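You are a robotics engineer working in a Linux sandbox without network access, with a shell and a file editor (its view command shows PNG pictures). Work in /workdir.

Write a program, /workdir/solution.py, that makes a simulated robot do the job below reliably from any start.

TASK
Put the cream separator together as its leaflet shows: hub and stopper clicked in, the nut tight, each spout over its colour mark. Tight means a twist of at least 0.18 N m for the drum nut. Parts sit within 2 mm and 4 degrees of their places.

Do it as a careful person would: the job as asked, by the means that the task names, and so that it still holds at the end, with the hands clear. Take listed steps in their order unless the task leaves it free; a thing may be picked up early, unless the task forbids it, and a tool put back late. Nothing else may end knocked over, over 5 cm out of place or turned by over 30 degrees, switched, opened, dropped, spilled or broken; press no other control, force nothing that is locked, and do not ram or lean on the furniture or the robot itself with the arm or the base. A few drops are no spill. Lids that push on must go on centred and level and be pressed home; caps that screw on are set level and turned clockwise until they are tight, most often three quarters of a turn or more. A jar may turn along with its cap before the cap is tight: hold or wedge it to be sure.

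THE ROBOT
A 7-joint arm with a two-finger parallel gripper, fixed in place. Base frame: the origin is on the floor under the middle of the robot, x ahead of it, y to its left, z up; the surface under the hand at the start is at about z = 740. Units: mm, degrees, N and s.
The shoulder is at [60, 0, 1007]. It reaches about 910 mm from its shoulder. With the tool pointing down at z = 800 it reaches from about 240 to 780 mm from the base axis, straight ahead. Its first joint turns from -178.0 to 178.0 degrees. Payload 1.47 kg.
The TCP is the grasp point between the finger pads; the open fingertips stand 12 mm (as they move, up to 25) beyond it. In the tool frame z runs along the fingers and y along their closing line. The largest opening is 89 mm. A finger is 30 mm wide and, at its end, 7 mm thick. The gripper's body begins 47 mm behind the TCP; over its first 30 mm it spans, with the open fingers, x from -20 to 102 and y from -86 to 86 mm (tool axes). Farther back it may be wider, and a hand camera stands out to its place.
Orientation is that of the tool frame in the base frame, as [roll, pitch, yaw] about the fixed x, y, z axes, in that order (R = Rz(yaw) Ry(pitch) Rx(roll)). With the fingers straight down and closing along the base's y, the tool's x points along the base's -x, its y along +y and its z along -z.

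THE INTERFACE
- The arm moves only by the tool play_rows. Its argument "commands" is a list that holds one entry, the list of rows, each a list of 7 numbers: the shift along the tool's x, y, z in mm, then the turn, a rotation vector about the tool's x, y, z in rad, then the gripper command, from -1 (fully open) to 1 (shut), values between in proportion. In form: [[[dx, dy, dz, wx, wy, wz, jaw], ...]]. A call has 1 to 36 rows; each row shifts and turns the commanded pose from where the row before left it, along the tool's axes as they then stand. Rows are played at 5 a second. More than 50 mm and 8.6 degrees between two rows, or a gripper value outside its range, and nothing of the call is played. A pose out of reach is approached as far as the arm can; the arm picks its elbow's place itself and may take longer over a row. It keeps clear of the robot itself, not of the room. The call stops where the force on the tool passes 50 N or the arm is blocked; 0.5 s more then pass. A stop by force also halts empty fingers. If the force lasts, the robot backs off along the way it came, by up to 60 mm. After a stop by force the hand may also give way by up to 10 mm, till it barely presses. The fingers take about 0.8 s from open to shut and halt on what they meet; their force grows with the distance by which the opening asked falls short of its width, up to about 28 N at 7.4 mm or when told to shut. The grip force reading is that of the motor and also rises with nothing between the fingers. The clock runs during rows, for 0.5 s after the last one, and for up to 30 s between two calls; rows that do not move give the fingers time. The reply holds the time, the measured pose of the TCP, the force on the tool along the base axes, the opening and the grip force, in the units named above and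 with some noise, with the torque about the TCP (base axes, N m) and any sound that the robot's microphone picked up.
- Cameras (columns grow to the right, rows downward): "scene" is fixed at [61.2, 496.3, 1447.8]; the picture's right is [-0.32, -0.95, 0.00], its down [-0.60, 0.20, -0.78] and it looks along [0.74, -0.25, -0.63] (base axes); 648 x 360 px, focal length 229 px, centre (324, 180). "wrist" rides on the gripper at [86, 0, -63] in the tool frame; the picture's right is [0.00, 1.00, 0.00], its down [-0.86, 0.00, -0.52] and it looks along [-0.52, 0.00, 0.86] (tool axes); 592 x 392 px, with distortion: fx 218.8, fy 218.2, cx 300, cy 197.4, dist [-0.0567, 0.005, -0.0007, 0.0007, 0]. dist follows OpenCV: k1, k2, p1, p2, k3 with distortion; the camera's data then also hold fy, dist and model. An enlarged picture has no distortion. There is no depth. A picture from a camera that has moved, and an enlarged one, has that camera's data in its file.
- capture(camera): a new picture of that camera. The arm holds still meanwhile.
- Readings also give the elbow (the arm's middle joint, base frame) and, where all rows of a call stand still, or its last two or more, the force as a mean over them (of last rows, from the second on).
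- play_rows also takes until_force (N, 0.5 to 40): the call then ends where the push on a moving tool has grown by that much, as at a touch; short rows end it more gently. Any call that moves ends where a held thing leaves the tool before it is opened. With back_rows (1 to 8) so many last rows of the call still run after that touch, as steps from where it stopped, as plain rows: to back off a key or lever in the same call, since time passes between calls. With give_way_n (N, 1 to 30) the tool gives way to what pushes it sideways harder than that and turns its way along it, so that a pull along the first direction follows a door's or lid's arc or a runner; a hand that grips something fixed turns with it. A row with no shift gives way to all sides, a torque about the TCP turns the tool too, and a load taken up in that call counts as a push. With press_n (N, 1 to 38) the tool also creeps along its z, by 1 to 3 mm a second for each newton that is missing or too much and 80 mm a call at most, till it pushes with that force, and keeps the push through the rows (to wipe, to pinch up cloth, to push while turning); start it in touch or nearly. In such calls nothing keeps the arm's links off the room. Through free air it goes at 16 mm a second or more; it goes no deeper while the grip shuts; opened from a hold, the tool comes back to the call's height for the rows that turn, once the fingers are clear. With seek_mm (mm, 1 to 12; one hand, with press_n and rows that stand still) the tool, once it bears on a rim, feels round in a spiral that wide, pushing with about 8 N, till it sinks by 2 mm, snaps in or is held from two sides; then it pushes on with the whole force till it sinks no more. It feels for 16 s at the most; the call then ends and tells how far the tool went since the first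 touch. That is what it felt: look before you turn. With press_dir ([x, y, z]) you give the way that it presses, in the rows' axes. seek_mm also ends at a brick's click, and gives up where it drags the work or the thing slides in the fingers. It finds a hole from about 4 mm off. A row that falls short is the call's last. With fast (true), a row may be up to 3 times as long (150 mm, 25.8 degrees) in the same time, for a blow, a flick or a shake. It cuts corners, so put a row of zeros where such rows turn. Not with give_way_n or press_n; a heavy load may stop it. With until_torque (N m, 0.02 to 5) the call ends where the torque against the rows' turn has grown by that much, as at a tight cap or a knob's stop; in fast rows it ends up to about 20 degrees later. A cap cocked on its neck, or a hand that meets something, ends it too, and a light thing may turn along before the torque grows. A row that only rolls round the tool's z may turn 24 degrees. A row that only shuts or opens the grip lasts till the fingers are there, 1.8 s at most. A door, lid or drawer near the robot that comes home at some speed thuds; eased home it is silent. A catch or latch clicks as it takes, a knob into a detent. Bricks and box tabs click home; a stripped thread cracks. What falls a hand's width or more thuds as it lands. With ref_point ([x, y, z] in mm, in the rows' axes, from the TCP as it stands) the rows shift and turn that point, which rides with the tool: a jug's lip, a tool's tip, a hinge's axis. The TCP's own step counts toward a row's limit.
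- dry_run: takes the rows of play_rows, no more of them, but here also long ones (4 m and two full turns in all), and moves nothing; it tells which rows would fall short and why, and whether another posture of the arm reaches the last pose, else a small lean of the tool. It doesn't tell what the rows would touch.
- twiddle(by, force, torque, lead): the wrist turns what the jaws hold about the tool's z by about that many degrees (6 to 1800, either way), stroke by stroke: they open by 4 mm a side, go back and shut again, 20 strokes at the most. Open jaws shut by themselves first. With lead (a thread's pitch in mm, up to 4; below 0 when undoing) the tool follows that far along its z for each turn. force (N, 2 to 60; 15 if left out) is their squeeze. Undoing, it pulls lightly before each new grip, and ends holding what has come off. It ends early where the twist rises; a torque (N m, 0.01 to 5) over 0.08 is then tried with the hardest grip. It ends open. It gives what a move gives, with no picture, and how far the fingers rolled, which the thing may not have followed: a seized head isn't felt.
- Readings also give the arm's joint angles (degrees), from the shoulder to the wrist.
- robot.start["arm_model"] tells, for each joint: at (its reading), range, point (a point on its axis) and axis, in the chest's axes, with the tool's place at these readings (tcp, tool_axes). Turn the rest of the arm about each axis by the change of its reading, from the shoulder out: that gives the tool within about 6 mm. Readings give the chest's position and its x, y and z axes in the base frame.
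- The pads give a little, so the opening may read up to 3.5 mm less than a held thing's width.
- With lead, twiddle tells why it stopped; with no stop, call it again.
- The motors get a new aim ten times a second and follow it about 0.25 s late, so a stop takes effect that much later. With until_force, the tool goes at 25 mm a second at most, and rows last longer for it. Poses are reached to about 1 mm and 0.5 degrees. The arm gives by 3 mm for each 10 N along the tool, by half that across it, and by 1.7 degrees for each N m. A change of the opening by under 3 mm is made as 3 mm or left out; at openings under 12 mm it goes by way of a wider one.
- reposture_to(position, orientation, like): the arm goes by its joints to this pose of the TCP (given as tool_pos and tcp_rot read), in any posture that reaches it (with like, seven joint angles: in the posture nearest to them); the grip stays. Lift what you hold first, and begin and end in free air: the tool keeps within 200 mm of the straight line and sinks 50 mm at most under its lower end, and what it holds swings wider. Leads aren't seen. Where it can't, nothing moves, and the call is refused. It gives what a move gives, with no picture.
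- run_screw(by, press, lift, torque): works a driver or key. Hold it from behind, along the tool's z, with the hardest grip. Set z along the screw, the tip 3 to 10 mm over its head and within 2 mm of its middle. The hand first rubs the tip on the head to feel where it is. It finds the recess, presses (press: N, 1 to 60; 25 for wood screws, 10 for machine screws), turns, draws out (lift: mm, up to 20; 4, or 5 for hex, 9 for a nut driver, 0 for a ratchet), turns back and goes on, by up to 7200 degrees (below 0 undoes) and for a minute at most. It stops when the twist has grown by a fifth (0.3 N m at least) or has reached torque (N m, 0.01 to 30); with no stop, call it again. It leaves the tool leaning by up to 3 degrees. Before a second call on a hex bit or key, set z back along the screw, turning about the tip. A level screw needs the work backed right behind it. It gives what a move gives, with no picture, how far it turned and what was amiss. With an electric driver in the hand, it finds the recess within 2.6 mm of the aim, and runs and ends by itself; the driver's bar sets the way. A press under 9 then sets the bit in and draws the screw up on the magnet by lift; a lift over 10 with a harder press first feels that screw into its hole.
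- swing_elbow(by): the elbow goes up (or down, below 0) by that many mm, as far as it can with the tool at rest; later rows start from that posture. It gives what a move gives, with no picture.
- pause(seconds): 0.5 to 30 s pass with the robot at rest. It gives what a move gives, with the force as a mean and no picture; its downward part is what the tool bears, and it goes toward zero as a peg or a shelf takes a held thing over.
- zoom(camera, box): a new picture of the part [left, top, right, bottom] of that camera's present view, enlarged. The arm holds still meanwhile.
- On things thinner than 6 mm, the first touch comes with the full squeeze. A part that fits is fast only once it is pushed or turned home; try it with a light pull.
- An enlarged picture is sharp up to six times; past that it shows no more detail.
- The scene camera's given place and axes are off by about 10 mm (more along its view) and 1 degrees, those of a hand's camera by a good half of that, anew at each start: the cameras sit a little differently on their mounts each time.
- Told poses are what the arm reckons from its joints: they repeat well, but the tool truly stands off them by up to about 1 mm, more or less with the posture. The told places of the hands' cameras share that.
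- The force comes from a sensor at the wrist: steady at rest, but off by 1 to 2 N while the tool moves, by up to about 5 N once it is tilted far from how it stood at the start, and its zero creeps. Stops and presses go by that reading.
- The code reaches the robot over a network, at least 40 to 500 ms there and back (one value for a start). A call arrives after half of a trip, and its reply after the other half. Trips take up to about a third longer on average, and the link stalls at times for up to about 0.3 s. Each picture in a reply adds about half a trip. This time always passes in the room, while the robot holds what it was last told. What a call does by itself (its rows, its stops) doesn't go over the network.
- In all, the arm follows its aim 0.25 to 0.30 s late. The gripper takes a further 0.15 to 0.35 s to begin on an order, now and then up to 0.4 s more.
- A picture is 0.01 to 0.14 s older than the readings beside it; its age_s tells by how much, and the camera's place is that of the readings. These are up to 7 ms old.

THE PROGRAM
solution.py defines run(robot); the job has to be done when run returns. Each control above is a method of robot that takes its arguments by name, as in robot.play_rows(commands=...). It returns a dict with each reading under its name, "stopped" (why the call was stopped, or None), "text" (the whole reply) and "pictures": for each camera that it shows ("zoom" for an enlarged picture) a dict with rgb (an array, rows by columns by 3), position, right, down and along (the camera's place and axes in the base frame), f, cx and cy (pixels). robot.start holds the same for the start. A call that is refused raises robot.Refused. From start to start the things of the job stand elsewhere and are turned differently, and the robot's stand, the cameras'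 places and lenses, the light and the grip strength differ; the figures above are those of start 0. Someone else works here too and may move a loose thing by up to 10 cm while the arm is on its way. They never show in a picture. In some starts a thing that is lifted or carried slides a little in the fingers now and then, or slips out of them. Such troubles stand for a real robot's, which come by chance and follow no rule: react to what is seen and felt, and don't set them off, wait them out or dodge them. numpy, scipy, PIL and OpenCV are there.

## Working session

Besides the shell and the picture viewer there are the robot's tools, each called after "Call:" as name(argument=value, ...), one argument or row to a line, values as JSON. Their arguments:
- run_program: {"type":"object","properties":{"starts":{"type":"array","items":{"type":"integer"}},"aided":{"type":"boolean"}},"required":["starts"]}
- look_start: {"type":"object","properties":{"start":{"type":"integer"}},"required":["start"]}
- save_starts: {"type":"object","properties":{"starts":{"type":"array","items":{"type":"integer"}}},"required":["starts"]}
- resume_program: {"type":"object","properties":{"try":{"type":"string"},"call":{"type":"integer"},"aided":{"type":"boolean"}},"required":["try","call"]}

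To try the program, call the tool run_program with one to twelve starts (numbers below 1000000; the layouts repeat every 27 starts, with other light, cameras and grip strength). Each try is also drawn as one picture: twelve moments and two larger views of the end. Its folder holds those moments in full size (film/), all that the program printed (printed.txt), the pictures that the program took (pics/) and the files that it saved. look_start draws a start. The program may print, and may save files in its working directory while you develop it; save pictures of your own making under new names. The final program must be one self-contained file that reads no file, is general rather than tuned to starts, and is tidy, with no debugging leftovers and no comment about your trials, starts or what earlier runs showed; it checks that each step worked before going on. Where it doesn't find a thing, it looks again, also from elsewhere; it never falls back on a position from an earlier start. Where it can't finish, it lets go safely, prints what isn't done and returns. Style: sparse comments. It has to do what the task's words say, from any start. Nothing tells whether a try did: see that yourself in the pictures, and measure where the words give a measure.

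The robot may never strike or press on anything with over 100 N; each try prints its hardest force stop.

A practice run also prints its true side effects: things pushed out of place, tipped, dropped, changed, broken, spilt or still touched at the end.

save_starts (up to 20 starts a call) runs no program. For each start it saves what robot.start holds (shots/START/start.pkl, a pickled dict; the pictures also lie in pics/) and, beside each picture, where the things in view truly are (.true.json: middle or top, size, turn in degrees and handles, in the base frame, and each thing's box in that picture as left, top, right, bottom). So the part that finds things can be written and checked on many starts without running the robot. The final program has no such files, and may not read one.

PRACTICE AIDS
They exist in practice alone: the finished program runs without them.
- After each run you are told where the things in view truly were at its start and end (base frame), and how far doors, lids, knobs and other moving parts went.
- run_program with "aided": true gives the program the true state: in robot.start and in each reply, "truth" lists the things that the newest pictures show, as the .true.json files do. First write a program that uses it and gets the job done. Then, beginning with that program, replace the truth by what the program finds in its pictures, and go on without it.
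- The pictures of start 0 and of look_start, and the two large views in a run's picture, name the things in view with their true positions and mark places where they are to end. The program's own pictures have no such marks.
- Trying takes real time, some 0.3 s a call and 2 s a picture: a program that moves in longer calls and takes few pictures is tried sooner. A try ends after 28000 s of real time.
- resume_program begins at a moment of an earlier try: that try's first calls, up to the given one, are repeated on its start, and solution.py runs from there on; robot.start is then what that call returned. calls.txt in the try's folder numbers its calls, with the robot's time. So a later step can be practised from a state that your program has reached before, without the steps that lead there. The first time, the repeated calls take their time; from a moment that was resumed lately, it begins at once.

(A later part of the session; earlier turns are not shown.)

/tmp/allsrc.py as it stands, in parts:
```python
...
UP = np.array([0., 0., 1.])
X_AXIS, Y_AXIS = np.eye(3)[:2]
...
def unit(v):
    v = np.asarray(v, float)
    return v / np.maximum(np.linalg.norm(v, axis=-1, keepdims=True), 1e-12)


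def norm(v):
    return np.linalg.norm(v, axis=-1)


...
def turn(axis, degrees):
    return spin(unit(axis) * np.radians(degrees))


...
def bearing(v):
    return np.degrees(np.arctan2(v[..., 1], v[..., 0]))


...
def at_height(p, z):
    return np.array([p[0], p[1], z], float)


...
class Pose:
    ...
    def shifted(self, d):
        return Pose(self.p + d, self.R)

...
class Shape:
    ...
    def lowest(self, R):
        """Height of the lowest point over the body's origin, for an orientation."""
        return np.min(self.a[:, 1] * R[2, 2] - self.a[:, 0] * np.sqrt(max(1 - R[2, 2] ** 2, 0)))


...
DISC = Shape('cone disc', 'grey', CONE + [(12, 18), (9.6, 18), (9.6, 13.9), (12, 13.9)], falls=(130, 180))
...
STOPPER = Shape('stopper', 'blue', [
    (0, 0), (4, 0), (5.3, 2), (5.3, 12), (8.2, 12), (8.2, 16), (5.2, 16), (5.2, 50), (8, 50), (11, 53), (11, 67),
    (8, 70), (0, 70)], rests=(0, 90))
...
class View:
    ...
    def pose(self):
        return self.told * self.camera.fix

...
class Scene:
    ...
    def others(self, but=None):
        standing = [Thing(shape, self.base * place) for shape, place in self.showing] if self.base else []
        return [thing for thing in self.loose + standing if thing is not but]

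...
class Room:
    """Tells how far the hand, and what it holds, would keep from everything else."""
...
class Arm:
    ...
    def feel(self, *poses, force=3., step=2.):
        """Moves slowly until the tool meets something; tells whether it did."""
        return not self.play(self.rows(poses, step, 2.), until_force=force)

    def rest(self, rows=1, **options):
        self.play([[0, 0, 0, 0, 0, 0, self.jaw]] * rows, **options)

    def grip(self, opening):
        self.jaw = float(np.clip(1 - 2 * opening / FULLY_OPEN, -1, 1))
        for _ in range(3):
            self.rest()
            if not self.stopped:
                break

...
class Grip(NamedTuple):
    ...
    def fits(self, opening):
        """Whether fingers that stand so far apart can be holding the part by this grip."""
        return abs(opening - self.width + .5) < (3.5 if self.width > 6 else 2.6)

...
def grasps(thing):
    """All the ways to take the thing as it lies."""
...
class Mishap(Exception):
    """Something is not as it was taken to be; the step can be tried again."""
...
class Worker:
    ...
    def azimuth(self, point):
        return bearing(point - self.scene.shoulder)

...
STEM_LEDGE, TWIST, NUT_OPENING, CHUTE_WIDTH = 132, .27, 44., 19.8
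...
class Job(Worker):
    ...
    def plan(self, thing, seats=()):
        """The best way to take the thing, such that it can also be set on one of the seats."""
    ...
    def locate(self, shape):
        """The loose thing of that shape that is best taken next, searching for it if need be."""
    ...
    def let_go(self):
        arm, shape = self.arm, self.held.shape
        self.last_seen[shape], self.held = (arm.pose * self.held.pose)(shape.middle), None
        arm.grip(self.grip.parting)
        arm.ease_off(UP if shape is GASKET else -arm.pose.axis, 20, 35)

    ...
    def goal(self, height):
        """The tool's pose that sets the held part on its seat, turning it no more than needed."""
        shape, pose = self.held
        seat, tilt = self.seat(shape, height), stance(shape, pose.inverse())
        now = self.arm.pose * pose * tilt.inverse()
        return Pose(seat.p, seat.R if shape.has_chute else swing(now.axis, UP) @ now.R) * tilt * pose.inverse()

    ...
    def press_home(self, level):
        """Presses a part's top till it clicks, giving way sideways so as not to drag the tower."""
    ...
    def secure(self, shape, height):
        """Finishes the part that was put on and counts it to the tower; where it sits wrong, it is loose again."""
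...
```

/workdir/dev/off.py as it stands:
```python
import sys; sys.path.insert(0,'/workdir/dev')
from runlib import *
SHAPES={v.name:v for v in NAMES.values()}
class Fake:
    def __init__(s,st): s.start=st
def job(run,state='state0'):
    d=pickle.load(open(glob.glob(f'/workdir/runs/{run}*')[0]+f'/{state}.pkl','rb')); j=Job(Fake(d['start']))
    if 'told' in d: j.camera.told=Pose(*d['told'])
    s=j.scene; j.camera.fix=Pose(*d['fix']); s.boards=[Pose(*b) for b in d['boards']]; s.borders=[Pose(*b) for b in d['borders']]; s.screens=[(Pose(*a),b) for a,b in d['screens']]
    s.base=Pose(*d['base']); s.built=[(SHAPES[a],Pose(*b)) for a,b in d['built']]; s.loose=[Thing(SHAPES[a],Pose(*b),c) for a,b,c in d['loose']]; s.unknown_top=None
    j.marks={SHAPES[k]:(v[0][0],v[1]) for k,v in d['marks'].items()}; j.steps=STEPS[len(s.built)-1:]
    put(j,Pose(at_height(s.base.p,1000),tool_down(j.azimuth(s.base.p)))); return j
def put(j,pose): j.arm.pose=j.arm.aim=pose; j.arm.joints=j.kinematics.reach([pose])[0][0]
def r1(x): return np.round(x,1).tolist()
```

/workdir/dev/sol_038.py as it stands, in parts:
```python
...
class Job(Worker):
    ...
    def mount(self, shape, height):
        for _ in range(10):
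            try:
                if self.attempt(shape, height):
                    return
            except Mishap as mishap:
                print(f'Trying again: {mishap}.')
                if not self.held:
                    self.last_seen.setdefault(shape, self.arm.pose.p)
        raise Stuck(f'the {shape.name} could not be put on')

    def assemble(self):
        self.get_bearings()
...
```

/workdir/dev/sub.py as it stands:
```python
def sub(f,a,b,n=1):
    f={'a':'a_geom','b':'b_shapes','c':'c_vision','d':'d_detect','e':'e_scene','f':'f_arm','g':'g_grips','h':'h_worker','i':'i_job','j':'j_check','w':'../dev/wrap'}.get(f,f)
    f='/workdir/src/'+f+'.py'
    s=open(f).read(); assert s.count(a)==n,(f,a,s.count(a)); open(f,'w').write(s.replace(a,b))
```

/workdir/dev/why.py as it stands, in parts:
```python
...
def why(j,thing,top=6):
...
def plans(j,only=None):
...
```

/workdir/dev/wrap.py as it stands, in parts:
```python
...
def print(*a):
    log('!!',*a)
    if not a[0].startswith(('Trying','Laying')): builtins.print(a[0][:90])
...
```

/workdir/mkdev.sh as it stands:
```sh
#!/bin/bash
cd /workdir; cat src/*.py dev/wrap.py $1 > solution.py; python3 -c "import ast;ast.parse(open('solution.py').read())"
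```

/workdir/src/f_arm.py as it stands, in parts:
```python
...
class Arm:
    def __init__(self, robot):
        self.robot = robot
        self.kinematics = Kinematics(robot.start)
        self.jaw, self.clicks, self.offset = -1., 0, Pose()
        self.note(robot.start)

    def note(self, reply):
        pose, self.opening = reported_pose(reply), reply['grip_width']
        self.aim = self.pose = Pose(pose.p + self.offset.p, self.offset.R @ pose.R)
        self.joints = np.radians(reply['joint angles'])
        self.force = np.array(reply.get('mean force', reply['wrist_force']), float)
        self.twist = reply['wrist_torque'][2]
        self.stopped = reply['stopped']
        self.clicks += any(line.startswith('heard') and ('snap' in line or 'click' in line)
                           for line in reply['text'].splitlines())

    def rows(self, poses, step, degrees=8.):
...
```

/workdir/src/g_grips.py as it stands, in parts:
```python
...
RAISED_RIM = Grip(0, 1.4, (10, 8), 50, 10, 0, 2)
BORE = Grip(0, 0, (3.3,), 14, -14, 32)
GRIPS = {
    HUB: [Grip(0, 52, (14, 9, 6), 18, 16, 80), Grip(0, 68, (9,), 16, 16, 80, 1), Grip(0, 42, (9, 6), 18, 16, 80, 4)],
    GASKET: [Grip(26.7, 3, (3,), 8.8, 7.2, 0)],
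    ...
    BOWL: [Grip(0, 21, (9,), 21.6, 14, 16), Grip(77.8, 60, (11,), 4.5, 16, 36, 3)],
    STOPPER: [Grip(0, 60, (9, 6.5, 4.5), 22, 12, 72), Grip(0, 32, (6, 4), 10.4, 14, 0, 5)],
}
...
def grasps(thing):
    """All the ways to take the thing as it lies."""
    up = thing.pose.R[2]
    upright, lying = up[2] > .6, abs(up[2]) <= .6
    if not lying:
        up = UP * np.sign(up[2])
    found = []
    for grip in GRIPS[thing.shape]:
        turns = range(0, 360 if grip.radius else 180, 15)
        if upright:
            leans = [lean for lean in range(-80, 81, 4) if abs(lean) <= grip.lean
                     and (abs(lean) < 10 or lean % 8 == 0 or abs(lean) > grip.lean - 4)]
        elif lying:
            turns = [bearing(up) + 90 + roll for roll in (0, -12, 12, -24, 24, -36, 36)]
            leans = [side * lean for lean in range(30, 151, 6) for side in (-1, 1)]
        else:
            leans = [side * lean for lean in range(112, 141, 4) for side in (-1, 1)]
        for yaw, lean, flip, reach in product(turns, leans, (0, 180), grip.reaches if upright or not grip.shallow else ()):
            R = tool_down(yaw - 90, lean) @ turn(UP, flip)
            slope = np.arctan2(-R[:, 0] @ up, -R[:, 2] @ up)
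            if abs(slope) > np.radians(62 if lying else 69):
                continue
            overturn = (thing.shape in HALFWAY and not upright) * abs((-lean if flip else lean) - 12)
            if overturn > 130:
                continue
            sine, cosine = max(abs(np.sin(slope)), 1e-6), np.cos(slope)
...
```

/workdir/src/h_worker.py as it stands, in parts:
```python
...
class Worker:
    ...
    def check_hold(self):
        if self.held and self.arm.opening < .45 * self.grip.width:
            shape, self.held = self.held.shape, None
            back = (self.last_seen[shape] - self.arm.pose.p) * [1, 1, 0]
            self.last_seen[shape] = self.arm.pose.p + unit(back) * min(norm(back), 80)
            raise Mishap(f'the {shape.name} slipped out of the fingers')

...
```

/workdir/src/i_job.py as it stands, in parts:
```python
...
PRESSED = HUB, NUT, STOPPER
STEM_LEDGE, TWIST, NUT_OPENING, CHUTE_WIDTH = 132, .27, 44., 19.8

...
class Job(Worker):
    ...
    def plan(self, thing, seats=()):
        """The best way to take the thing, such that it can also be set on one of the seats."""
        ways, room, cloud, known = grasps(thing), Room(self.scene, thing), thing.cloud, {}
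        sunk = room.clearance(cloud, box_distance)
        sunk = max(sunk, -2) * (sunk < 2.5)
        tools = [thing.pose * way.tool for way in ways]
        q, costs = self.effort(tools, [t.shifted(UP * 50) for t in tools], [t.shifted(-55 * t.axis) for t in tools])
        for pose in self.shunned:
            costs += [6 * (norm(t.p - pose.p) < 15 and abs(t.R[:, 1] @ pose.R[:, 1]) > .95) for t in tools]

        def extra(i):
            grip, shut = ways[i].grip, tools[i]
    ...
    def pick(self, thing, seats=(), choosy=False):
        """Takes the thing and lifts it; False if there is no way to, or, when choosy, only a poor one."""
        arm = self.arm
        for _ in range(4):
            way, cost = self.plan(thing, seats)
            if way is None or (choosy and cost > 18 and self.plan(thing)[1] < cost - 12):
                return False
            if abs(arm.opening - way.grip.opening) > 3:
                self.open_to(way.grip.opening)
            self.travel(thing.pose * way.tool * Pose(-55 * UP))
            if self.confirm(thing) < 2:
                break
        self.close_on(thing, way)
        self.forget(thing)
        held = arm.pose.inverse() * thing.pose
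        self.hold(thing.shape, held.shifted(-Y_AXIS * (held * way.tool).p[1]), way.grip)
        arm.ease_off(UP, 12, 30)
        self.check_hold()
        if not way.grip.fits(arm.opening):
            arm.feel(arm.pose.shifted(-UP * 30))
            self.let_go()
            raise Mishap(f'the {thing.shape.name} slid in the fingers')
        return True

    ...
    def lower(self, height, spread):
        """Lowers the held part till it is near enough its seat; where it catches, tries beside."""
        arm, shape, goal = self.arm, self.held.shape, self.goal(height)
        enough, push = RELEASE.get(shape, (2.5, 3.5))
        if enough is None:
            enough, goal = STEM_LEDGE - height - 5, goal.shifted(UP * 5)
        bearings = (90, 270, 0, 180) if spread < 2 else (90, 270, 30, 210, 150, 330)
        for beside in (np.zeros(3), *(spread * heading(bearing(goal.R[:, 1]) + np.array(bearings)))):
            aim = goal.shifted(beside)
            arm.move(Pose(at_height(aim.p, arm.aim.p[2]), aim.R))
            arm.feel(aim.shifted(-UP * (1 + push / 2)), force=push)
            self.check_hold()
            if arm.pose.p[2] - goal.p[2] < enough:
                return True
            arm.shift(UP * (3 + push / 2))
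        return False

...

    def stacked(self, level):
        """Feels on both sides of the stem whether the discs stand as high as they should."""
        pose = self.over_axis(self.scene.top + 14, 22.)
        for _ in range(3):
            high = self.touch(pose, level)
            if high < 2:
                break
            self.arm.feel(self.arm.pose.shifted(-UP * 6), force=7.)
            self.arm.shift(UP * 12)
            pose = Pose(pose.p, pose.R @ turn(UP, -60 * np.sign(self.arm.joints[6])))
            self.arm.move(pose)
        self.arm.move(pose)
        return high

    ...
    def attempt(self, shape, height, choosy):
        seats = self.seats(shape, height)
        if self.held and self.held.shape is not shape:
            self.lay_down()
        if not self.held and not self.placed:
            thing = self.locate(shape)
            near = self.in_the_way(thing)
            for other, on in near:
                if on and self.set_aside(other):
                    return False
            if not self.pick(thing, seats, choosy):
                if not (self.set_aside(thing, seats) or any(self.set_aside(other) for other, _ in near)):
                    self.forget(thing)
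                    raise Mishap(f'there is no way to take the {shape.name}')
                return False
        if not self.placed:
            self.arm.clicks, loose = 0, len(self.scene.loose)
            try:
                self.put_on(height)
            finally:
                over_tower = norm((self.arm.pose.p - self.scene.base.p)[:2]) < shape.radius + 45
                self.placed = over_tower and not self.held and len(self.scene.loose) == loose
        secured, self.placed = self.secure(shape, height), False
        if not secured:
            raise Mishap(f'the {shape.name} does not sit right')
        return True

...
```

```bash
cd /workdir && cat > /tmp/e.py <<'E'
from sub import sub
sub('g','''BORE = Grip(0, 0, (3.3,), 14, -14, 32)
''','''BORE = Grip(0, 0, (3.3,), 14, -14, 32)
ENDS = Grip(0, 35, (6, 4.5), 70.5, 10, 0, 12)
''')
sub('g','''Grip(0, 32, (6, 4), 10.4, 14, 0, 5)],''','''Grip(0, 32, (6, 4), 10.4, 14, 0, 5), ENDS],''')
sub('g','''        turns = range(0, 360 if grip.radius else 180, 15)
        if upright:
''','''        turns, flips = range(0, 360 if grip.radius else 180, 15), (0, 180)
        if grip is ENDS:
            turns, leans, flips = bearing(up) + np.arange(216, 325, 6), (80, 90, 100) * int(lying), (90, 270)
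        elif upright:
''')
sub('g','product(turns, leans, (0, 180), grip.reaches','product(turns, leans, flips, grip.reaches')
sub('f','''        self.jaw, self.clicks, self.offset = -1., 0, Pose()
''','''        self.jaw, self.offset, self.clicks, self.popped = -1., Pose(), 0, False
''')
sub('f','''        self.clicks += any(line.startswith('heard') and ('snap' in line or 'click' in line)
                           for line in reply['text'].splitlines())
''','''        heard = ' '.join(line for line in reply['text'].splitlines() if line.startswith('heard'))
        clicked = 'snap' in heard or 'click' in heard
        self.clicks, self.popped = self.clicks + clicked, 'pop' in heard or (self.popped and not clicked)
''')
sub('h','''        if self.held and self.arm.opening < .45 * self.grip.width:
            shape, self.held = self.held.shape, None
            back = (self.last_seen[shape] - self.arm.pose.p) * [1, 1, 0]
            self.last_seen[shape] = self.arm.pose.p + unit(back) * min(norm(back), 80)
''','''        """If the load is gone, opens the fingers, as they may have closed on something else."""
        arm = self.arm
        if self.held and 'left the tool' in (arm.stopped or ''):
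            arm.rest(4)
        if self.held and arm.opening < .45 * self.grip.width:
            shape, self.held = self.held.shape, None
            arm.grip(self.grip.parting)
            back = (self.last_seen[shape] - arm.pose.p) * [1, 1, 0]
            self.last_seen[shape] = arm.pose.p + unit(back) * min(norm(back), 80)
''')
sub('i','''            if arm.pose.p[2] - goal.p[2] < enough:
                return True
''','''            if arm.pose.p[2] - goal.p[2] < enough or not self.grip.fits(arm.opening):
                return True
''')
sub('i','''        if not way.grip.fits(arm.opening):
            arm.feel(arm.pose.shifted(-UP * 30))
            self.let_go()
            raise Mishap(f'the {thing.shape.name} slid in the fingers')
''','''        if arm.popped or not way.grip.fits(arm.opening):
            arm.feel(arm.pose.shifted(-UP * 30))
            self.let_go()
            raise Mishap(f'the {thing.shape.name} did not come away cleanly')
''')
sub('i','''    def stacked(self, level):
''','''    def reseat_hub(self):
        """Presses the hub home again if it was heard to come off its spindle."""
        arm = self.arm
        if arm.popped and self.scene.top == STEM_TOP:
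            arm.clicks = 0
            if not self.press_home(STEM_TOP):
                raise Mishap('the hub does not go home')
        arm.popped = False

    def stacked(self, level):
''')
sub('i','STEM_LEDGE, TWIST, NUT_OPENING, CHUTE_WIDTH = 132, .27, 44., 19.8','STEM_LEDGE, STEM_TOP, TWIST, NUT_OPENING, CHUTE_WIDTH = 132, 164, .27, 44., 19.8')
sub('i','''        if not self.held and not self.placed:
            thing = self.locate(shape)
''','''        if not self.held:
            self.reseat_hub()
        if not self.held and not self.placed:
            thing = self.locate(shape)
''')
sub('i','''        secured, self.placed = self.secure(shape, height), False
''','''        self.reseat_hub()
        secured, self.placed = self.secure(shape, height), False
''')
sub('i','''        ways, room, cloud, known = grasps(thing), Room(self.scene, thing), thing.cloud, {}
''','''        nested = any(other.shape is DISC and norm(other.pose.p - thing.pose.p) < 8 for other in self.scene.others(thing))
        ways = [way for way in grasps(thing) if not nested or way.reach <= 4]
        room, cloud, known = Room(self.scene, thing), thing.cloud, {}
''')
E
./py /tmp/e.py; ./mkdev.sh; cat > /tmp/t.py <<'E'
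from why import *
j=job('063_start17','state555')
t=[t for t in j.scene.loose if t.shape is STOPPER][0]
why(j,t,4)
plans(j)
p0=t.middle
for dz,tilt,loc in ((0,86,(140,135)),(-10,86,(130,200)),(-10,86,(200,130)),(-10,86,(200,200))):
    c=j.scene.boards[1]((*loc,dz)); out=[]
    for yaw in range(0,360,30):
        R=turn(UP,yaw+j.azimuth(c))@turn(Y_AXIS,tilt); t.pose=Pose(at_height(c-R@STOPPER.middle,c[2]-STOPPER.lowest(R)),R)
        w,cost=j.plan(t); out.append('None' if w is None else 'w%d:%.0f'%(w.grip.width,cost))
    print(loc,'r %.0f'%norm((c-j.scene.shoulder)[:2]),out)
E
./py /tmp/t.py
```

```text
stopper [880.3, 180.1, 755.4] tilt 71 az -85 clear -0.2 near []
1448 ways 142 reachable 6 free
   gap 57.0 (no arm 57.0, shut 57.0) floor 1.8 own 4.4/-0.4 back 10.7 lean 80 tilt 42 w 70.5 h 35 reach 4.5
   gap 57.0 (no arm 57.0, shut 57.0) floor 2.3 own 4.4/-0.5 back 13.3 lean 80 tilt 36 w 70.5 h 35 reach 4.5
   gap 57.0 (no arm 57.0, shut 57.0) floor 1.3 own 4.4/-0.4 back 8.3 lean 80 tilt 47 w 70.5 h 35 reach 4.5
   gap 57.0 (no arm 57.0, shut 57.0) floor 0.8 own 4.4/-0.6 back 12.1 lean 80 tilt 36 w 70.5 h 35 reach 6
   stopper tilt 71 None | 16 w70.5 lean 80 reach 4.5 2.0s
(140, 135) r 819 ['w22:2', 'w22:3', 'w22:7', 'w70:14', 'w22:6', 'w22:2', 'w22:1', 'w22:2', 'w22:6', 'w70:14', 'w22:7', 'w22:3']
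(130, 200) r 870 ['w10:9', 'w10:9', 'None', 'w70:17', 'w70:16', 'w22:5', 'w22:6', 'w22:3', 'None', 'w70:17', 'w70:19', 'w10:9']
(200, 130) r 849 ['w22:4', 'w22:4', 'w70:17', 'None', 'None', 'w10:8', 'w22:6', 'w22:2', 'w70:16', 'None', 'None', 'w22:4']
(200, 200) r 906 ['None', 'None', 'None', 'None', 'None', 'None', 'w22:6', 'None', 'None', 'None', 'None', 'None']
```

```bash
cd /workdir; N=14 W=170 dev/sm 063_start{16,19,21,22,24,25}; grep -h "passed its limit" runs/06[13]*/log.txt | cut -c1-200
```

```text
## 063_start16 mounted 16
[125] tower False 0.00 [501.6,-30.7,738.7] err [-1.4,-0.7,-1.2] tilt 0.0/0
[131] tower False 0.00 [501.4,-30.8,738.7] err [-1.6,-0.8,-1.2] tilt 0.0/0
[133] tower False 0.00 [501.4,-30.8,738.7] err [-1.6,-0.8,-1.2] tilt 0.0/0
[188] pinched [0.7,-3.2,0.0]
[363] plan nut None
[363] plan nut None
[363] !! Trying again: there is no way to take the nut.
[368] search ['nut'] [('nut',[302.9,74.0,754.4],'0.54','err [-1.1,-2.0,0.4] tilt 23.4/34')]
[560] tower False 0.08 [501.8,-30.6,738.7] err [-1.2,-0.6,-1.2] tilt 0.0/0
[562] tower False 0.16 [501.8,-30.6,738.7] err [-1.2,-0.6,-1.2] tilt 0.0/0
[567] tower False 0.00 [501.8,-30.6,738.7] err [-1.2,-0.6,-1.2] tilt 0.0/0
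[585] tower False 0.20 [501.6,-30.9,738.7] err [-1.4,-0.9,-1.2] tilt 0.0/0
[668] !! The cream separator is put together.
[670] end,real 1961 s
## 063_start19 mounted 16
[91] tower False 0.00 [443.8,19.0,739.1] err [-2.2,0.0,-0.8] tilt 0.0/0
[291] confirm FAILED 0.07 err [-36.3,63.9,-1.3] tilt 17.1/0
[291] !! Trying again: the hood is not where it was.
[296] search ['hood'] [('hood',[522.9,239.5,777.0],'0.62','err [-2.1,-0.5,-0.0] tilt 0.0/0')]
[591] tower False 0.00 [443.6,18.9,739.1] err [-2.4,-0.1,-0.8] tilt 0.0/0
[660] !! The cream separator is put together.
[662] end,real 2104 s
## 063_start21 mounted 16
[85] tower False 0.00 [405.6,54.8,739.3] err [-0.4,0.8,-0.6] tilt 0.0/0
[91] tower False 0.00 [405.7,54.2,739.3] err [-0.3,0.2,-0.6] tilt 0.0/0
[93] tower False 0.00 [405.7,54.2,739.3] err [-0.3,0.2,-0.6] tilt 0.0/0
[499] tower False 0.00 [406.0,55.0,739.3] err [0.0,1.0,-0.6] tilt 0.0/0
[571] !! The cream separator is put together.
[573] end,real 1948 s
## 063_start22 mounted 16
[74] plan hub None
[89] laid [570.4,71.7,825.2] tool tilt 26
[102] tower False 0.00 [424.9,27.9,738.7] err [-1.1,-0.1,-1.2] tilt 0.0/0
[110] tower False 0.00 [424.8,27.3,738.7] err [-1.2,-0.7,-1.2] tilt 0.0/0
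[262] confirm FAILED 0.06 err [-91.6,257.9,-10.0] tilt 0.0/0
[262] !! Trying again: the cone disc is not where it was.
[267] search ['cone disc'] [('cone disc',[309.3,598.7,762.5],'0.31','err [-50.7,401.7,3.5] tilt 121.7/0')]
[271] confirm FAILED 0.18 err [-52.8,397.4,3.0] tilt 108.3/0
[271] !! Trying again: the cone disc is not where it was.
[276] search ['cone disc'] [('cone disc',[490.6,653.1,761.7],'0.50','err [130.6,456.1,2.7] tilt 116.8/0')]
[280] confirm FAILED 0.08 err [131.1,454.9,3.5] tilt 134.3/0
[280] !! Trying again: the cone disc is not where it was.
[285] search ['cone disc'] [('cone disc',[448.4,485.2,760.9],'0.35','err [88.4,288.2,1.9] tilt 125.2/0')]
[289] confirm FAILED 0.14 err [88.4,283.7,3.0] tilt 140.5/0
## 063_start24 mounted 16
[83] . play_rows 83 stopped in row 5: the held thing left the tool; the commanded pose is [] [597.3,222.9,913.7] F [-0.6,-0.1,-0.1] w 0.0
[83] !! Trying again: the hub slipped out of the fingers.
[88] search ['hub'] [('hub',[564.2,219.1,764.9],'0.50','err [-0.8,0.1,-0.1] tilt 100.2/100')]
[99] tower False 0.00 [523.9,121.4,738.8] err [-0.1,0.4,-1.1] tilt 0.0/0
[132] . play_rows 132 stopped in row 1: the force on the tool passed its limit at 50 N (the ['heard: snap'] [525.3,122.4,928.6] F [-0.4,0.3,0.3] w 0.0
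[423] tower False 0.20 [523.2,121.1,738.8] err [-0.8,0.1,-1.1] tilt 0.0/0
[427] tower False 0.23 [523.2,121.1,738.8] err [-0.8,0.1,-1.1] tilt 0.0/0
[435] tower False 0.18 [523.9,121.7,738.8] err [-0.1,0.7,-1.1] tilt 0.0/0
[437] tower False 0.17 [523.9,121.7,738.8] err [-0.1,0.7,-1.1] tilt 0.0/0
[591] tower False 0.00 [523.6,121.5,738.8] err [-0.4,0.5,-1.1] tilt 0.0/0
[676] !! The cream separator is put together.
[678] end,real 1969 s
## 063_start25 mounted 16
[88] tower False 0.00 [408.2,-70.5,739.2] err [0.2,1.5,-0.7] tilt 0.0/0
[95] tower False 0.00 [407.9,-70.2,739.2] err [-0.1,1.8,-0.7] tilt 0.0/0
[97] tower False 0.00 [407.9,-70.2,739.2] err [-0.1,1.8,-0.7] tilt 0.0/0
[223] . play_rows 223 stopped in row 8: the held thing left the tool; the commanded pose is [] [478.8,185.8,864.3] F [0.4,-0.2,-0.6] w 30.4
[224] !! Trying again: the cone disc slipped out of the fingers.
[237] inspect False 0.69 [0.1,0.5,-4.0] err [0.1,0.6,-0.8] tilt 0.2/0 views 2
[241] search_tower cone disc [([0.8,0.7,118.3],'0.50','err [0.8,0.8,3.6] tilt 3.1/0')]
[241] !! Trying again: the cone disc does not sit right.
[274] inspect False 0.70 [-0.6,0.6,-3.8] err [0.4,0.6,-0.6] tilt 0.1/0 views 2
[278] search_tower cone disc []
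[278] !! Trying again: the cone disc does not sit right.
[282] search ['cone disc'] [('cone disc',[217.6,-170.5,760.9],'0.34','err [-190.4,-98.5,-83.1] tilt 125.6/0')]
[285] confirm FAILED 0.13 err [-188.2,-97.5,-83.0] tilt 136.0/0
[285] !! Trying again: the cone disc is not where it was.
[ 293|114]      . play_rows 114 stopped in row 1: the force on the tool passed its limit at 50 N (the  ['heard: snap'] [493.1, 14.7, 928.7] F [-1.0, -0.2, 1.3] w 0.0
[ 356|126]      . play_rows 126 stopped in row 1: the force on the tool passed its limit at 50 N (the  ['heard: snap'] [485.7, 377.1, 928.4] F [0.5, -0.3, 0.0] w 0.0
[ 303|132]      . play_rows 132 stopped in row 1: the force on the tool passed its limit at 50 N (the  ['heard: snap'] [525.3, 122.4, 928.6] F [-0.4, 0.3, 0.3] w 0.0
[ 362|138]      . play_rows 138 stopped in row 1: the force on the tool passed its limit at 50 N (the  ['heard: snap'] [372.9, 324.0, 928.7] F [-0.2, 0.3, 0.1] w 0.0
```

```bash
cd /workdir && dev/lg 063_start22 255 345 | cut -c1-200 | grep -v "tower True"; echo; dev/lg 063_start25 214 420 | cut -c1-200 | grep -v "tower True"| head -90
```

```text
[258] touch 127.0 +0.7
[259] == MOUNTED cone disc 109 call 259
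[259] plan cone disc cost 2.6 w 50 lean 8 tool tilt 6 [274.1,454.4,764.7]
[262] confirm FAILED 0.06 err [-91.6,257.9,-10.0] tilt 0.0/0
[262] !! Trying again: the cone disc is not where it was.
[267] search ['cone disc'] [('cone disc',[309.3,598.7,762.5],'0.31','err [-50.7,401.7,3.5] tilt 121.7/0')]
[267] plan cone disc cost 13.9 w 50 lean 78 tool tilt 45 [313.0,598.9,782.9]
[271] confirm FAILED 0.18 err [-52.8,397.4,3.0] tilt 108.3/0
[271] !! Trying again: the cone disc is not where it was.
[276] search ['cone disc'] [('cone disc',[490.6,653.1,761.7],'0.50','err [130.6,456.1,2.7] tilt 116.8/0')]
[276] plan cone disc cost 12.4 w 50 lean 72 tool tilt 45 [490.6,653.0,781.7]
[280] confirm FAILED 0.08 err [131.1,454.9,3.5] tilt 134.3/0
[280] !! Trying again: the cone disc is not where it was.
[285] search ['cone disc'] [('cone disc',[448.4,485.2,760.9],'0.35','err [88.4,288.2,1.9] tilt 125.2/0')]
[285] plan cone disc cost 17.4 w 50 lean 84 tool tilt 47 [441.4,484.0,781.0]
[289] confirm FAILED 0.14 err [88.4,283.7,3.0] tilt 140.5/0
[289] !! Trying again: the cone disc is not where it was.
[294] search ['cone disc'] [('cone disc',[378.6,637.0,760.2],'0.61','err [18.6,440.0,1.2] tilt 118.6/0')]
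[294] plan cone disc cost 14.2 w 50 lean 78 tool tilt 41 [378.6,637.9,780.8]
[298] confirm FAILED 0.08 err [19.4,438.3,1.1] tilt 101.9/0
[298] !! Trying again: the cone disc is not where it was.
[303] search ['cone disc'] [('cone disc',[345.1,476.1,757.7],'0.32','err [-14.9,279.1,-1.3] tilt 112.4/0')]
[303] plan cone disc cost 13.0 w 50 lean 78 tool tilt 34 [345.0,473.4,777.7]
[307] confirm FAILED 0.09 err [-14.6,277.6,-0.6] tilt 107.8/0
[307] !! Trying again: the cone disc is not where it was.
[312] search ['cone disc'] [('cone disc',[269.6,313.5,767.9],'0.33','err [-90.4,116.5,8.9] tilt 121.7/0')]
[312] plan cone disc cost 13.2 w 50 lean 78 tool tilt 44 [269.7,313.5,788.6]
[316] confirm FAILED 0.26 err [-88.6,115.4,8.0] tilt 109.8/0
[316] !! Trying again: the cone disc is not where it was.
[322] search ['cone disc'] [('cone disc',[366.5,191.4,749.0],'0.60','err [6.5,-5.6,-10.0] tilt 0.0/0')]
[322] plan cone disc None
[322] plan cone disc None
[325] confirm cone disc moved 11.4 0.50 err [-0.3,-0.9,-8.6] tilt 22.7/0
[330] held 0.58 shift [-11.7,-0.0,20.2] turn 11.8 err [-2.1,-0.1,18.3] tilt 33.9/0
[331] held 0.55 shift [-0.9,0.1,0.4] turn 3.2 err [-1.6,-0.3,17.4] tilt 36.2/0
[331] plan cone disc cost 6.5 w 50 lean 4 tool tilt 4 [568.5,98.3,763.6]
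[336] laid [571.1,-0.3,824.8] tool tilt 69
[336] plan cone disc cost 7.2 w 50 lean 4 tool tilt 4 [568.5,98.3,763.6]
[339] confirm FAILED 0.04 err [141.5,60.4,-95.8] tilt 8.6/0
[339] !! Trying again: the cone disc is not where it was.
[344] search ['cone disc'] [('cone disc',[365.3,194.2,763.9],'0.44','err [6.3,-2.8,4.9] tilt 13.2/0')]
[344] plan cone disc cost 8.6 w 50 lean 12 tool tilt 1 [366.5,193.7,776.7]

[214] == MOUNTED cone disc 104 call 214
[214] plan cone disc cost 5.8 w 50 lean 8 tool tilt 8 [420.2,358.3,772.4]
[217] confirm cone disc moved 0.6 0.88 err [-0.2,1.6,-0.0] tilt 0.0/0
[221] gripped w 49.2 reach 4 short 1.5
[223] . play_rows 223 stopped in row 8: the held thing left the tool; the commanded pose is [] [478.8,185.8,864.3] F [0.4,-0.2,-0.6] w 30.4
[224] !! Trying again: the cone disc slipped out of the fingers.
[230] touch 127.0 -4.1
[237] inspect False 0.69 [0.1,0.5,-4.0] err [0.1,0.6,-0.8] tilt 0.2/0 views 2
[241] search_tower cone disc [([0.8,0.7,118.3],'0.50','err [0.8,0.8,3.6] tilt 3.1/0')]
[241] !! Trying again: the cone disc does not sit right.
[241] plan cone disc cost 6.2 w 50 lean 12 tool tilt 14 [413.2,-69.6,869.7]
[245] confirm cone disc moved 4.3 0.88 err [0.3,0.8,-0.7] tilt 0.4/0
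[245] plan cone disc cost 7.4 w 50 lean 12 tool tilt 12 [412.3,-69.2,865.5]
[248] confirm cone disc moved 0.4 0.86 err [-0.0,0.5,-0.8] tilt 0.5/0
[252] gripped w 49.6 reach 6 short -2.8
[255] held 0.69 shift [0.0,0.0,0.2] turn 0.5 err [-0.3,0.9,0.1] tilt 0.2/0
[257] held 0.71 shift [0.0,0.0,-0.0] turn 0.1 err [-1.0,1.0,-0.4] tilt 0.2/0
[259] lowered True [[0.4,0.1,20.7]] F [0.1,-0.5,-0.6] w 49.6
[267] touch 127.0 -3.7
[274] inspect False 0.70 [-0.6,0.6,-3.8] err [0.4,0.6,-0.6] tilt 0.1/0 views 2
[278] search_tower cone disc []
[278] !! Trying again: the cone disc does not sit right.
[282] search ['cone disc'] [('cone disc',[217.6,-170.5,760.9],'0.34','err [-190.4,-98.5,-83.1] tilt 125.6/0')]
[282] plan cone disc cost 38.0 w 50 lean 84 tool tilt 47 [224.6,-171.7,781.0]
[282] plan cone disc cost 24.5 w 50 lean 138 tool tilt 22 [221.7,-180.4,779.3]
[282] plan cone disc cost 24.5 w 50 lean 138 tool tilt 22 [221.7,-180.4,779.3]
[285] confirm FAILED 0.13 err [-188.2,-97.5,-83.0] tilt 136.0/0
[285] !! Trying again: the cone disc is not where it was.
[292] search ['cone disc'] []
[296] search ['cone disc'] []
[300] search_tower cone disc []
[336] survey; boards [([445.1,191.1],-89.9),([437.9,-367.0],-96.6)] screens [[3.7,281.8],[-39.5,288.4],[322.6,38.5]]
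[336] skim milk spout [360.6,-270.6,771.0] 0.80 err [-0.0,1.0,-0.0] tilt 0.0/0 yaw 1.0
[336] float chamber [617.5,358.5,761.7] 0.78 err [-0.5,1.5,-0.3] tilt 6.3/6
[336] milk bowl [585.0,-316.5,783.0] 0.69 err [0.0,1.5,-0.0] tilt 0.0/0
[336] cream spout [400.4,-516.5,771.0] 0.74 err [0.4,1.0,0.0] tilt 0.0/0 yaw -0.5
[336] float [565.5,-483.5,758.0] 0.84 err [0.5,1.5,0.0] tilt 0.0/0
[336] hood [596.6,169.3,777.0] 0.66 err [-0.4,1.3,-0.0] tilt 0.0/0
[336] long necked disc [333.4,277.0,762.0] 0.72 err [-0.6,1.0,-0.0] tilt 0.0/0
[336] stopper [440.3,-400.0,759.7] 0.64 no truth
[336] cone disc [278.2,359.1,754.0] 0.54 err [-0.8,1.1,0.0] tilt 12.9/13
[336] cone disc [470.8,240.6,759.0] 0.54 err [-0.2,0.6,-0.0] tilt 0.0/0
[336] nut [334.7,62.9,755.5] 0.59 err [-0.3,0.9,-0.5] tilt 3.5/0
[336] plan cone disc cost 6.9 w 50 lean 0 tool tilt 0 [470.8,240.6,772.6]
[340] confirm cone disc moved 0.2 0.69 err [-0.1,0.8,-0.0] tilt 0.0/0
[344] gripped w 48.4 reach 2 short 1.1
[347] held 0.70 shift [-0.9,0.0,0.5] turn 0.4 err [-0.3,0.9,-0.8] tilt 0.6/0
[349] held 0.74 shift [0.0,0.0,-0.0] turn 0.0 err [0.2,0.6,-0.3] tilt 0.2/1
[351] lowered True [[0.9,-0.6,4.2]] F [0.4,-0.3,-0.6] w 48.4
[359] touch 127.0 +1.2
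[360] == MOUNTED cone disc 109 call 360
[360] plan cone disc cost 4.0 w 50 lean 8 tool tilt 5 [278.5,359.6,765.8]
[363] confirm cone disc moved 0.2 0.62 err [-0.7,1.0,0.2] tilt 13.3/13
[367] gripped w 49.6 reach 6 short -0.3
[370] held 0.69 shift [-1.1,0.3,0.2] turn 0.8 err [0.7,0.5,-0.9] tilt 1.0/1
[372] held 0.71 shift [-0.0,-0.0,0.0] turn 0.2 err [0.7,0.3,-0.2] tilt 0.1/0
[374] lowered True [[1.4,-0.1,16.0]] F [-0.3,-0.4,-0.5] w 49.6
[382] touch 132.0 +1.4
[383] == MOUNTED cone disc 114 call 383
[383] plan long necked disc cost 5.6 w 24.6 lean 16 tool tilt 16 [332.6,274.2,796.5]
[386] confirm long necked disc moved 0.4 0.75 err [-0.3,1.2,-0.0] tilt 0.0/0
[390] gripped w 24.8 reach 3.5 short 0.6
[393] held 0.72 shift [-0.2,-0.1,0.5] turn 0.7 err [-0.3,1.2,-0.3] tilt 0.4/0
[395] held 0.69 shift [0.0,0.0,0.0] turn 0.6 err [-0.5,1.6,-0.1] tilt 0.7/1
[397] lowered True [[-0.9,-0.1,2.8]] F [1.1,-0.7,-0.7] w 24.8
[405] touch 143.0 +1.1
[406] == MOUNTED long necked disc 119 call 406
[406] plan hood cost 1.7 w 62 lean 16 tool tilt 16 [598.3,171.1,780.7]
[410] confirm hood moved 0.8 0.76 err [-0.7,0.9,-0.6] tilt 0.3/0
[414] gripped w 62.0 reach 15 short 0.1
[417] held 0.72 shift [0.1,0.1,-0.0] turn 0.3 err [-0.8,1.1,-0.1] tilt 0.6/1
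[419] held 0.69 shift [-0.2,0.1,0.4] turn 0.9 err [-1.5,0.9,-0.1] tilt 0.8/0
```

```bash
cd /workdir && cat src/d_detect.py
```

```text
# ---------------------------------------------------------------- finding things

class Thing:
    def __init__(self, shape, pose, score=0., views=()):
        self.shape, self.pose, self.score, self.views = shape, pose, score, list(views)

    @property
    def middle(self):
        return self.pose(self.shape.middle)

    @property
    def cloud(self):
        return self.pose(self.shape.cloud)

    def __iter__(self):
        return iter((self.shape, self.pose))

    def overlaps(self, other):
        """Whether the two would take up the same room, or one would be a detail of the other."""
        small, big = sorted((self, other), key=lambda t: t.shape.extent)
        if norm(small.middle - big.middle) > small.shape.extent + big.shape.extent + 50:
            return False
        if GASKET in (small.shape, big.shape) and {small.shape, big.shape} & {DISC, NECKED, NUT}:
            return False
        p = big.pose.local(small.cloud)
        inside = norm(p[:, :2]) < big.shape.girth[np.clip(p[:, 2], 0, big.shape.height).astype(int)] - 1
        if big.shape.has_chute:
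            inside |= (np.abs(p[:, 0] - 85) < 28) & (np.abs(p[:, 1]) < 10)
        return np.mean(inside & (p[:, 2] > -6) & (p[:, 2] < big.shape.height + 6)) > .2


def level_grid(centre, reach, step=4.):
    x = np.arange(-reach, reach + step, step)
    return np.stack([*np.meshgrid(x, x), np.zeros((len(x), len(x)))], -1) + centre


def colour_share(colour, views, points, blur=1):
    """For points on a grid, the share of the views that show the colour there."""
    shown = sum(v.colour(colour, points) for v in views)
    seen = sum(sample(v.clear, v.project(points)) for v in views)
    return cv2.blur(shown, (blur, blur)) / (cv2.blur(seen, (blur, blur)) + .1)


def guesses(shape, views, grid, rests, count, allowed=True):
    """The likeliest rough poses of a shape that rests at about the grid's level."""
    size = int(shape.extent / norm(grid[0, 1] - grid[0, 0])) * 2 + 1
    share = colour_share(shape.colour, views, grid + UP * min(shape.height / 2, shape.radius), size)
    spots = grid[allowed & (share > (.06 if shape in (GASKET, STOPPER) else .14))]
    near = [sample(v.clear, v.project(spots)) > 0 for v in views]
    if shape.radius > 40:
        near = [v.shows(spots + UP * shape.height) | n for v, n in zip(views, near)]
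    rows = []
    for tilt in rests if len(spots) else ():
        for yaw in range(0, 360, 15) if tilt % 180 else (0,):
            R = turn(UP, yaw) @ turn(Y_AXIS, tilt)
            for lift in (0,) if tilt % 180 else (-4, 4, 12):
                middles = spots + UP * (lift + shape.middle @ R[2] - shape.lowest(R))
                total = np.zeros((3, len(spots)))
                for view, some in zip(views, near):
                    if some.any():
                        total[:, some] += view.likeness(shape, R[:, 2], middles[some])
                score = np.maximum(total[0], 0) * (total[1] + .1 * total[2]) / (total[2] + .4) ** 2
                rows += [(score[i], middles[i], R) for i in np.argsort(-score)[:40 * count]]
    found = []
    for score, middle, R in sorted(rows, key=lambda row: -row[0]):
        if found and (len(found) == count or score < .25 * found[0].score):
            break
        if all(norm(middle - t.middle) > .6 * shape.extent or angle(R[:, 2], t.pose.axis) > 50 for t in found):
            found.append(Thing(shape, Pose(middle - R @ shape.middle, R), score))
    return found


def judge(shape, pose, views, others=(), reach=4., slack=(15, 15, 8, 25), frame=np.eye(3)):
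    """The shape fitted to the views, scored by edges and colour."""
    pose, share = fit([(shape, Pose())], pose, views, reach, (*slack, .02), others, frame)
    tint = np.concatenate([v.tint(shape, pose, others) for v in views])
    return Thing(shape, pose, share * ramp(tint.sum() / (len(tint) + 1), -.15, .55), views)


def best_of(things):
    return max(things, key=lambda thing: thing.score)


def polish(shape, pose, views, others, slack, frame=np.eye(3), tries=30):
    """Fits from many starts near the pose, since neighbouring edges are easily taken for one another."""
    random = np.random.default_rng(0)
    best = judge(shape, pose, views, others, 2.5, slack, frame)
    ray = frame @ (unit(pose(shape.middle) - views[0].pose.p) @ frame * np.minimum(np.array(slack[:3]) / 3, 1))
    for i in range(3 * tries):
        if i >= tries and best.score > .62:
            break
        start, size = (best.pose, .5) if i % 2 else (pose, 1.)
        x = size * random.normal(size=6)
        start = start.shifted(frame @ (x[:3] * slack[:3] / 3) + 5 * x[3] * ray)
        start = start.turned(spin(start.R[:, :2] @ np.radians(.6 * slack[3] * x[4:])), start(shape.middle))
        best = max(best, judge(shape, start, views, others, 2.5 * size, slack, frame),
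                   key=lambda thing: thing.score - .008 * norm(thing.middle - pose(shape.middle)))
    return best


def aim_chute(thing, views, others=(), span=12.):
    """Turns a spout about its axis to where its chute shows; tells whether it does show."""
    step = max(span / 45, .5)

    def evidence(pose):
        rows = [v.misfit(thing.shape, pose, 1.2 * step, others) for v in views]
        edges = sum(np.sum((w * c * robust(e, 2 * step))[norm(pose.local(p)[:, :2]) > 60]) for p, _, e, w, c in rows)
        bed = pose([(x, y, 14) for x in range(62, 110, 6) for y in (-7, 0, 7)])
        tint = np.concatenate([v.colour(thing.shape.colour, bed[v.shows(bed)]) for v in views])
        return edges * tint.sum() / (len(tint) + 1)

    poses = [thing.pose * Pose(R=turn(UP, a)) for a in np.arange(-span, span + step, step)]
    scores = np.convolve([evidence(pose) for pose in poses], [.25, .5, .25], 'same')
    if scores.max() < 5:
        return False
    thing.pose = poses[np.argmax(scores)]
    return step == .5 or aim_chute(thing, views, others)


def settle(thing, views, others=(), levels=(TABLE, MAT, MAT + 8), tries=0):
    """Fits a thing as standing on one of the levels, and as leaning any way; keeps the best."""
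    shape, pose = thing
    poses = [pose] + [pose.turned(turn(heading(a), 16), thing.middle) for a in range(0, 360, 72)]
    leaning = best_of([judge(shape, start, views, others) for start in poses])
    fits = [leaning, polish(shape, leaning.pose, views, others, (6, 6, 6, 8), tries=tries)] if tries else [leaning]
    for z in levels if abs(leaning.pose.axis[2]) > .9 else ():
        for start in (thing, leaning):
            R = swing(start.pose.axis, UP * np.sign(leaning.pose.axis[2])) @ start.pose.R
            level = Pose(at_height(start.middle, z - shape.lowest(R)), R)
            fits.append(judge(shape, level, views, others, slack=(15, 15, .05, .03)))
            fits[-1].score *= 1.07
    best = best_of(fits)
    best.pose = Pose(best.pose.p, swing(pose.axis, best.pose.axis) @ pose.R)
    return best


def views_of(thing, views, most=3):
    """The views that show most of a thing."""
    worth = [v.shows(thing.cloud[::9]).mean() ** 2 * v.scale(thing.middle) for v in views]
    return [views[i] for i in np.argsort(worth)[::-1][:most] if worth[i] > .3 * max(worth)]


def candidates(shape, count, views, grid, known, fallen, allowed):
    rests = shape.rests + shape.falls * fallen
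    for other in known:
        if other.shape is not GASKET:
            allowed = allowed & (norm((grid - other.middle)[..., :2]) > .8 * min(other.shape.radius, other.shape.extent / 1.5))
    for guess in guesses(shape, views, grid, rests, count * (1 + fallen), allowed):
        good = views_of(guess, views)
        if good and not any(guess.overlaps(t) for t in known):
            thing = settle(guess, good, known)
            if shape.has_chute:
                shown = aim_chute(thing, good, known, 180.)
                thing = settle(thing, good, known)
                thing.score *= 1 if shown else .6
            if min(abs(thing.pose.tilt - rest) for rest in rests) < 50:
                yield thing


def detect(shapes, views, grid, known=(), lost=(), allowed=True):
    """Finds the shapes (one entry for each thing sought) among the known things; the plain ones first."""
    found, left = [], list(shapes)
    for least, more in ((.4, 3), (.27, 6)):
        things = [thing for shape in dict.fromkeys(left) for thing in candidates(
            shape, 2 * left.count(shape) + more, views, grid, [*known, *found], shape in lost, allowed)]
        for thing in sorted(things, key=lambda t: -t.score * t.shape.extent ** .3):
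            if thing.shape in left and thing.score > least and not any(thing.overlaps(t) for t in (*known, *found)):
                found.append(thing)
                left.remove(thing.shape)
    return found


def find_boards(views, shoulder):
    """The two green boards, left one first, each with its y axis pointing away from the robot."""
    grid, square = level_grid(at_height(shoulder, MAT), 950), level_grid(np.zeros(3), 240)
    green, wood = (np.float32(colour_share(colour, views, grid)) for colour in ('green', 'warm'))
    score, yaws, boards = np.zeros(green.shape), np.zeros(green.shape), []
    for yaw in np.arange(0, 90, 1.5):
        out = np.abs(square @ turn(UP, yaw)).max(-1)
        inside, beside = np.float32(out < 162), np.float32((out >= 162) & (out < 190))
        match = (cv2.filter2D(green - .5 * wood, -1, inside) - cv2.filter2D(green, -1, beside)) / inside.sum()
        score, yaws = np.maximum(score, match), np.where(match > score, yaw, yaws)
    for _ in range(2):
        spot = np.unravel_index(np.argmax(score), score.shape)
        if score[spot] < .1:
            return []
        boards.append((grid[spot], yaws[spot]))
        score[np.abs(norm(grid - grid[spot]) - 550) > 120] = 0
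    boards.sort(key=lambda board: -bearing(board[0] - shoulder))
    along = bearing(boards[1][0] - boards[0][0])
    return [Pose(p, turn(UP, along + (yaw - along + 45) % 90 - 45)) for p, yaw in boards]


def find_border(board, side, views):
    """Where the table's wood ends on one side of a board, as a frame whose y axis points beyond."""
    strip = np.c_[np.arange(-200, 201, 8.), np.zeros(51), np.full(51, TABLE - MAT)]
    lines = [board * Pose(R=turn(UP, side + yaw)) * Pose((0, y, 0))
             for y in range(185, 400, 3) for yaw in np.arange(-14, 14.1, 1.5)]
    before, beyond = (np.array([line(strip + [0, y, 0]) for line in lines]) for y in (-5, 5))
    score = sum(v.colour('warm', before) * v.colour('grey', beyond) for v in views)
    return lines[int(np.argmax(np.minimum(score, 2).sum(1)))].shifted(UP * (TABLE - MAT))


def mark_bearing(colour, views, bases, others):
    """The bearing of the triangle of that colour on the housing's side, or None."""
    bearings, z = np.arange(0, 360, .25), np.arange(28., 70.)[:, None]
    out = heading(bearings)
    side = out * np.interp(z, (10, 81), (76, 57.2))[..., None] + UP * z[..., None]
    off = np.abs(wrap(bearings))
    half = np.where(z < 42, 18.5, .54 * (66.5 - z))
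    inside, around, tip = off < half, (off >= half) & (off < np.maximum(half, 0) + 7), (off < half - 1) & (z > 44)

    def over(mask, values):
        spectrum = np.sum(np.fft.rfft(mask) * np.fft.rfft(values), 0)
        return np.fft.irfft(spectrum) / mask.sum()

    score = np.zeros(len(bearings))
    for view, base in zip(views, bases):
        points = base.p + side
        seen = view.shows(points.reshape(-1, 3), others).reshape(points.shape[:2])
        seen &= np.sum(unit(view.pose.p - points) * (out + .24 * UP), -1) > .25
        red, own = view.colour('red', points), view.colour(colour, points)
        contrast = over(around, red * seen) + over(inside, (1 - red) * seen) - 1
        score = np.maximum(score, contrast * (over(tip, own * seen) > .4))
    peak = bearings[np.argmax(score)]
    top = np.maximum(score - score.max() + .05, 0) * (np.abs(wrap(bearings - peak)) < 5)
    return peak + top @ wrap(bearings - peak) / top.sum() if score.max() > .55 else None


def calibrate(camera, sightings):
    """Corrects the camera's place from sightings (view, housing's top in the camera's frame) of the housing."""
    def errors(x):
        fix, rows = Pose(x[:3], spin(x[3:6] / 200)), []
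        for view, seen in sightings:
            d, ray = (view.told * fix).local(x[6:] + UP * 90) - seen, unit(seen)
            rows.append(d - .75 * ray * (ray @ d))
        return np.r_[np.ravel(rows), x[:6] * .03, (x[8] - TABLE) * .5]

    view, seen = sightings[-1]
    x = least_squares(errors, np.r_[np.zeros(6), at_height(view.pose(seen), TABLE)], loss='cauchy', f_scale=.6).x
    camera.fix = Pose(x[:3], spin(x[3:6] / 200))
    return x[6:], norm(errors(x)[:-7].reshape(-1, 3))


def refine_camera(camera, views, base):
    """Corrects the camera's place further by the housing's edges in all the views; returns the housing's place."""
    for reach in (3, 2, 1.2, .8, .6, .6):
        H, g = np.diag([.01] * 3 + [300] * 3 + [0, 0, .5]), np.zeros(9)
        for view in views:
            p, d, error, w, clarity = view.misfit(HOUSING, Pose(base), reach)
            eye, k = view.pose, w * clarity * robust(error, 1.2 * reach)
            J = np.c_[-d @ eye.R, -np.cross(p - eye.p, d) @ eye.R, d]
            k *= 30 / (k.sum() + 10)
            H, g = H + J.T @ (J * k[:, None]), g + J.T @ (k * error)
        x = np.linalg.solve(H, g)
        camera.fix, base = camera.fix * Pose(x[:3], spin(x[3:6])), base + x[6:]
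    return base
```

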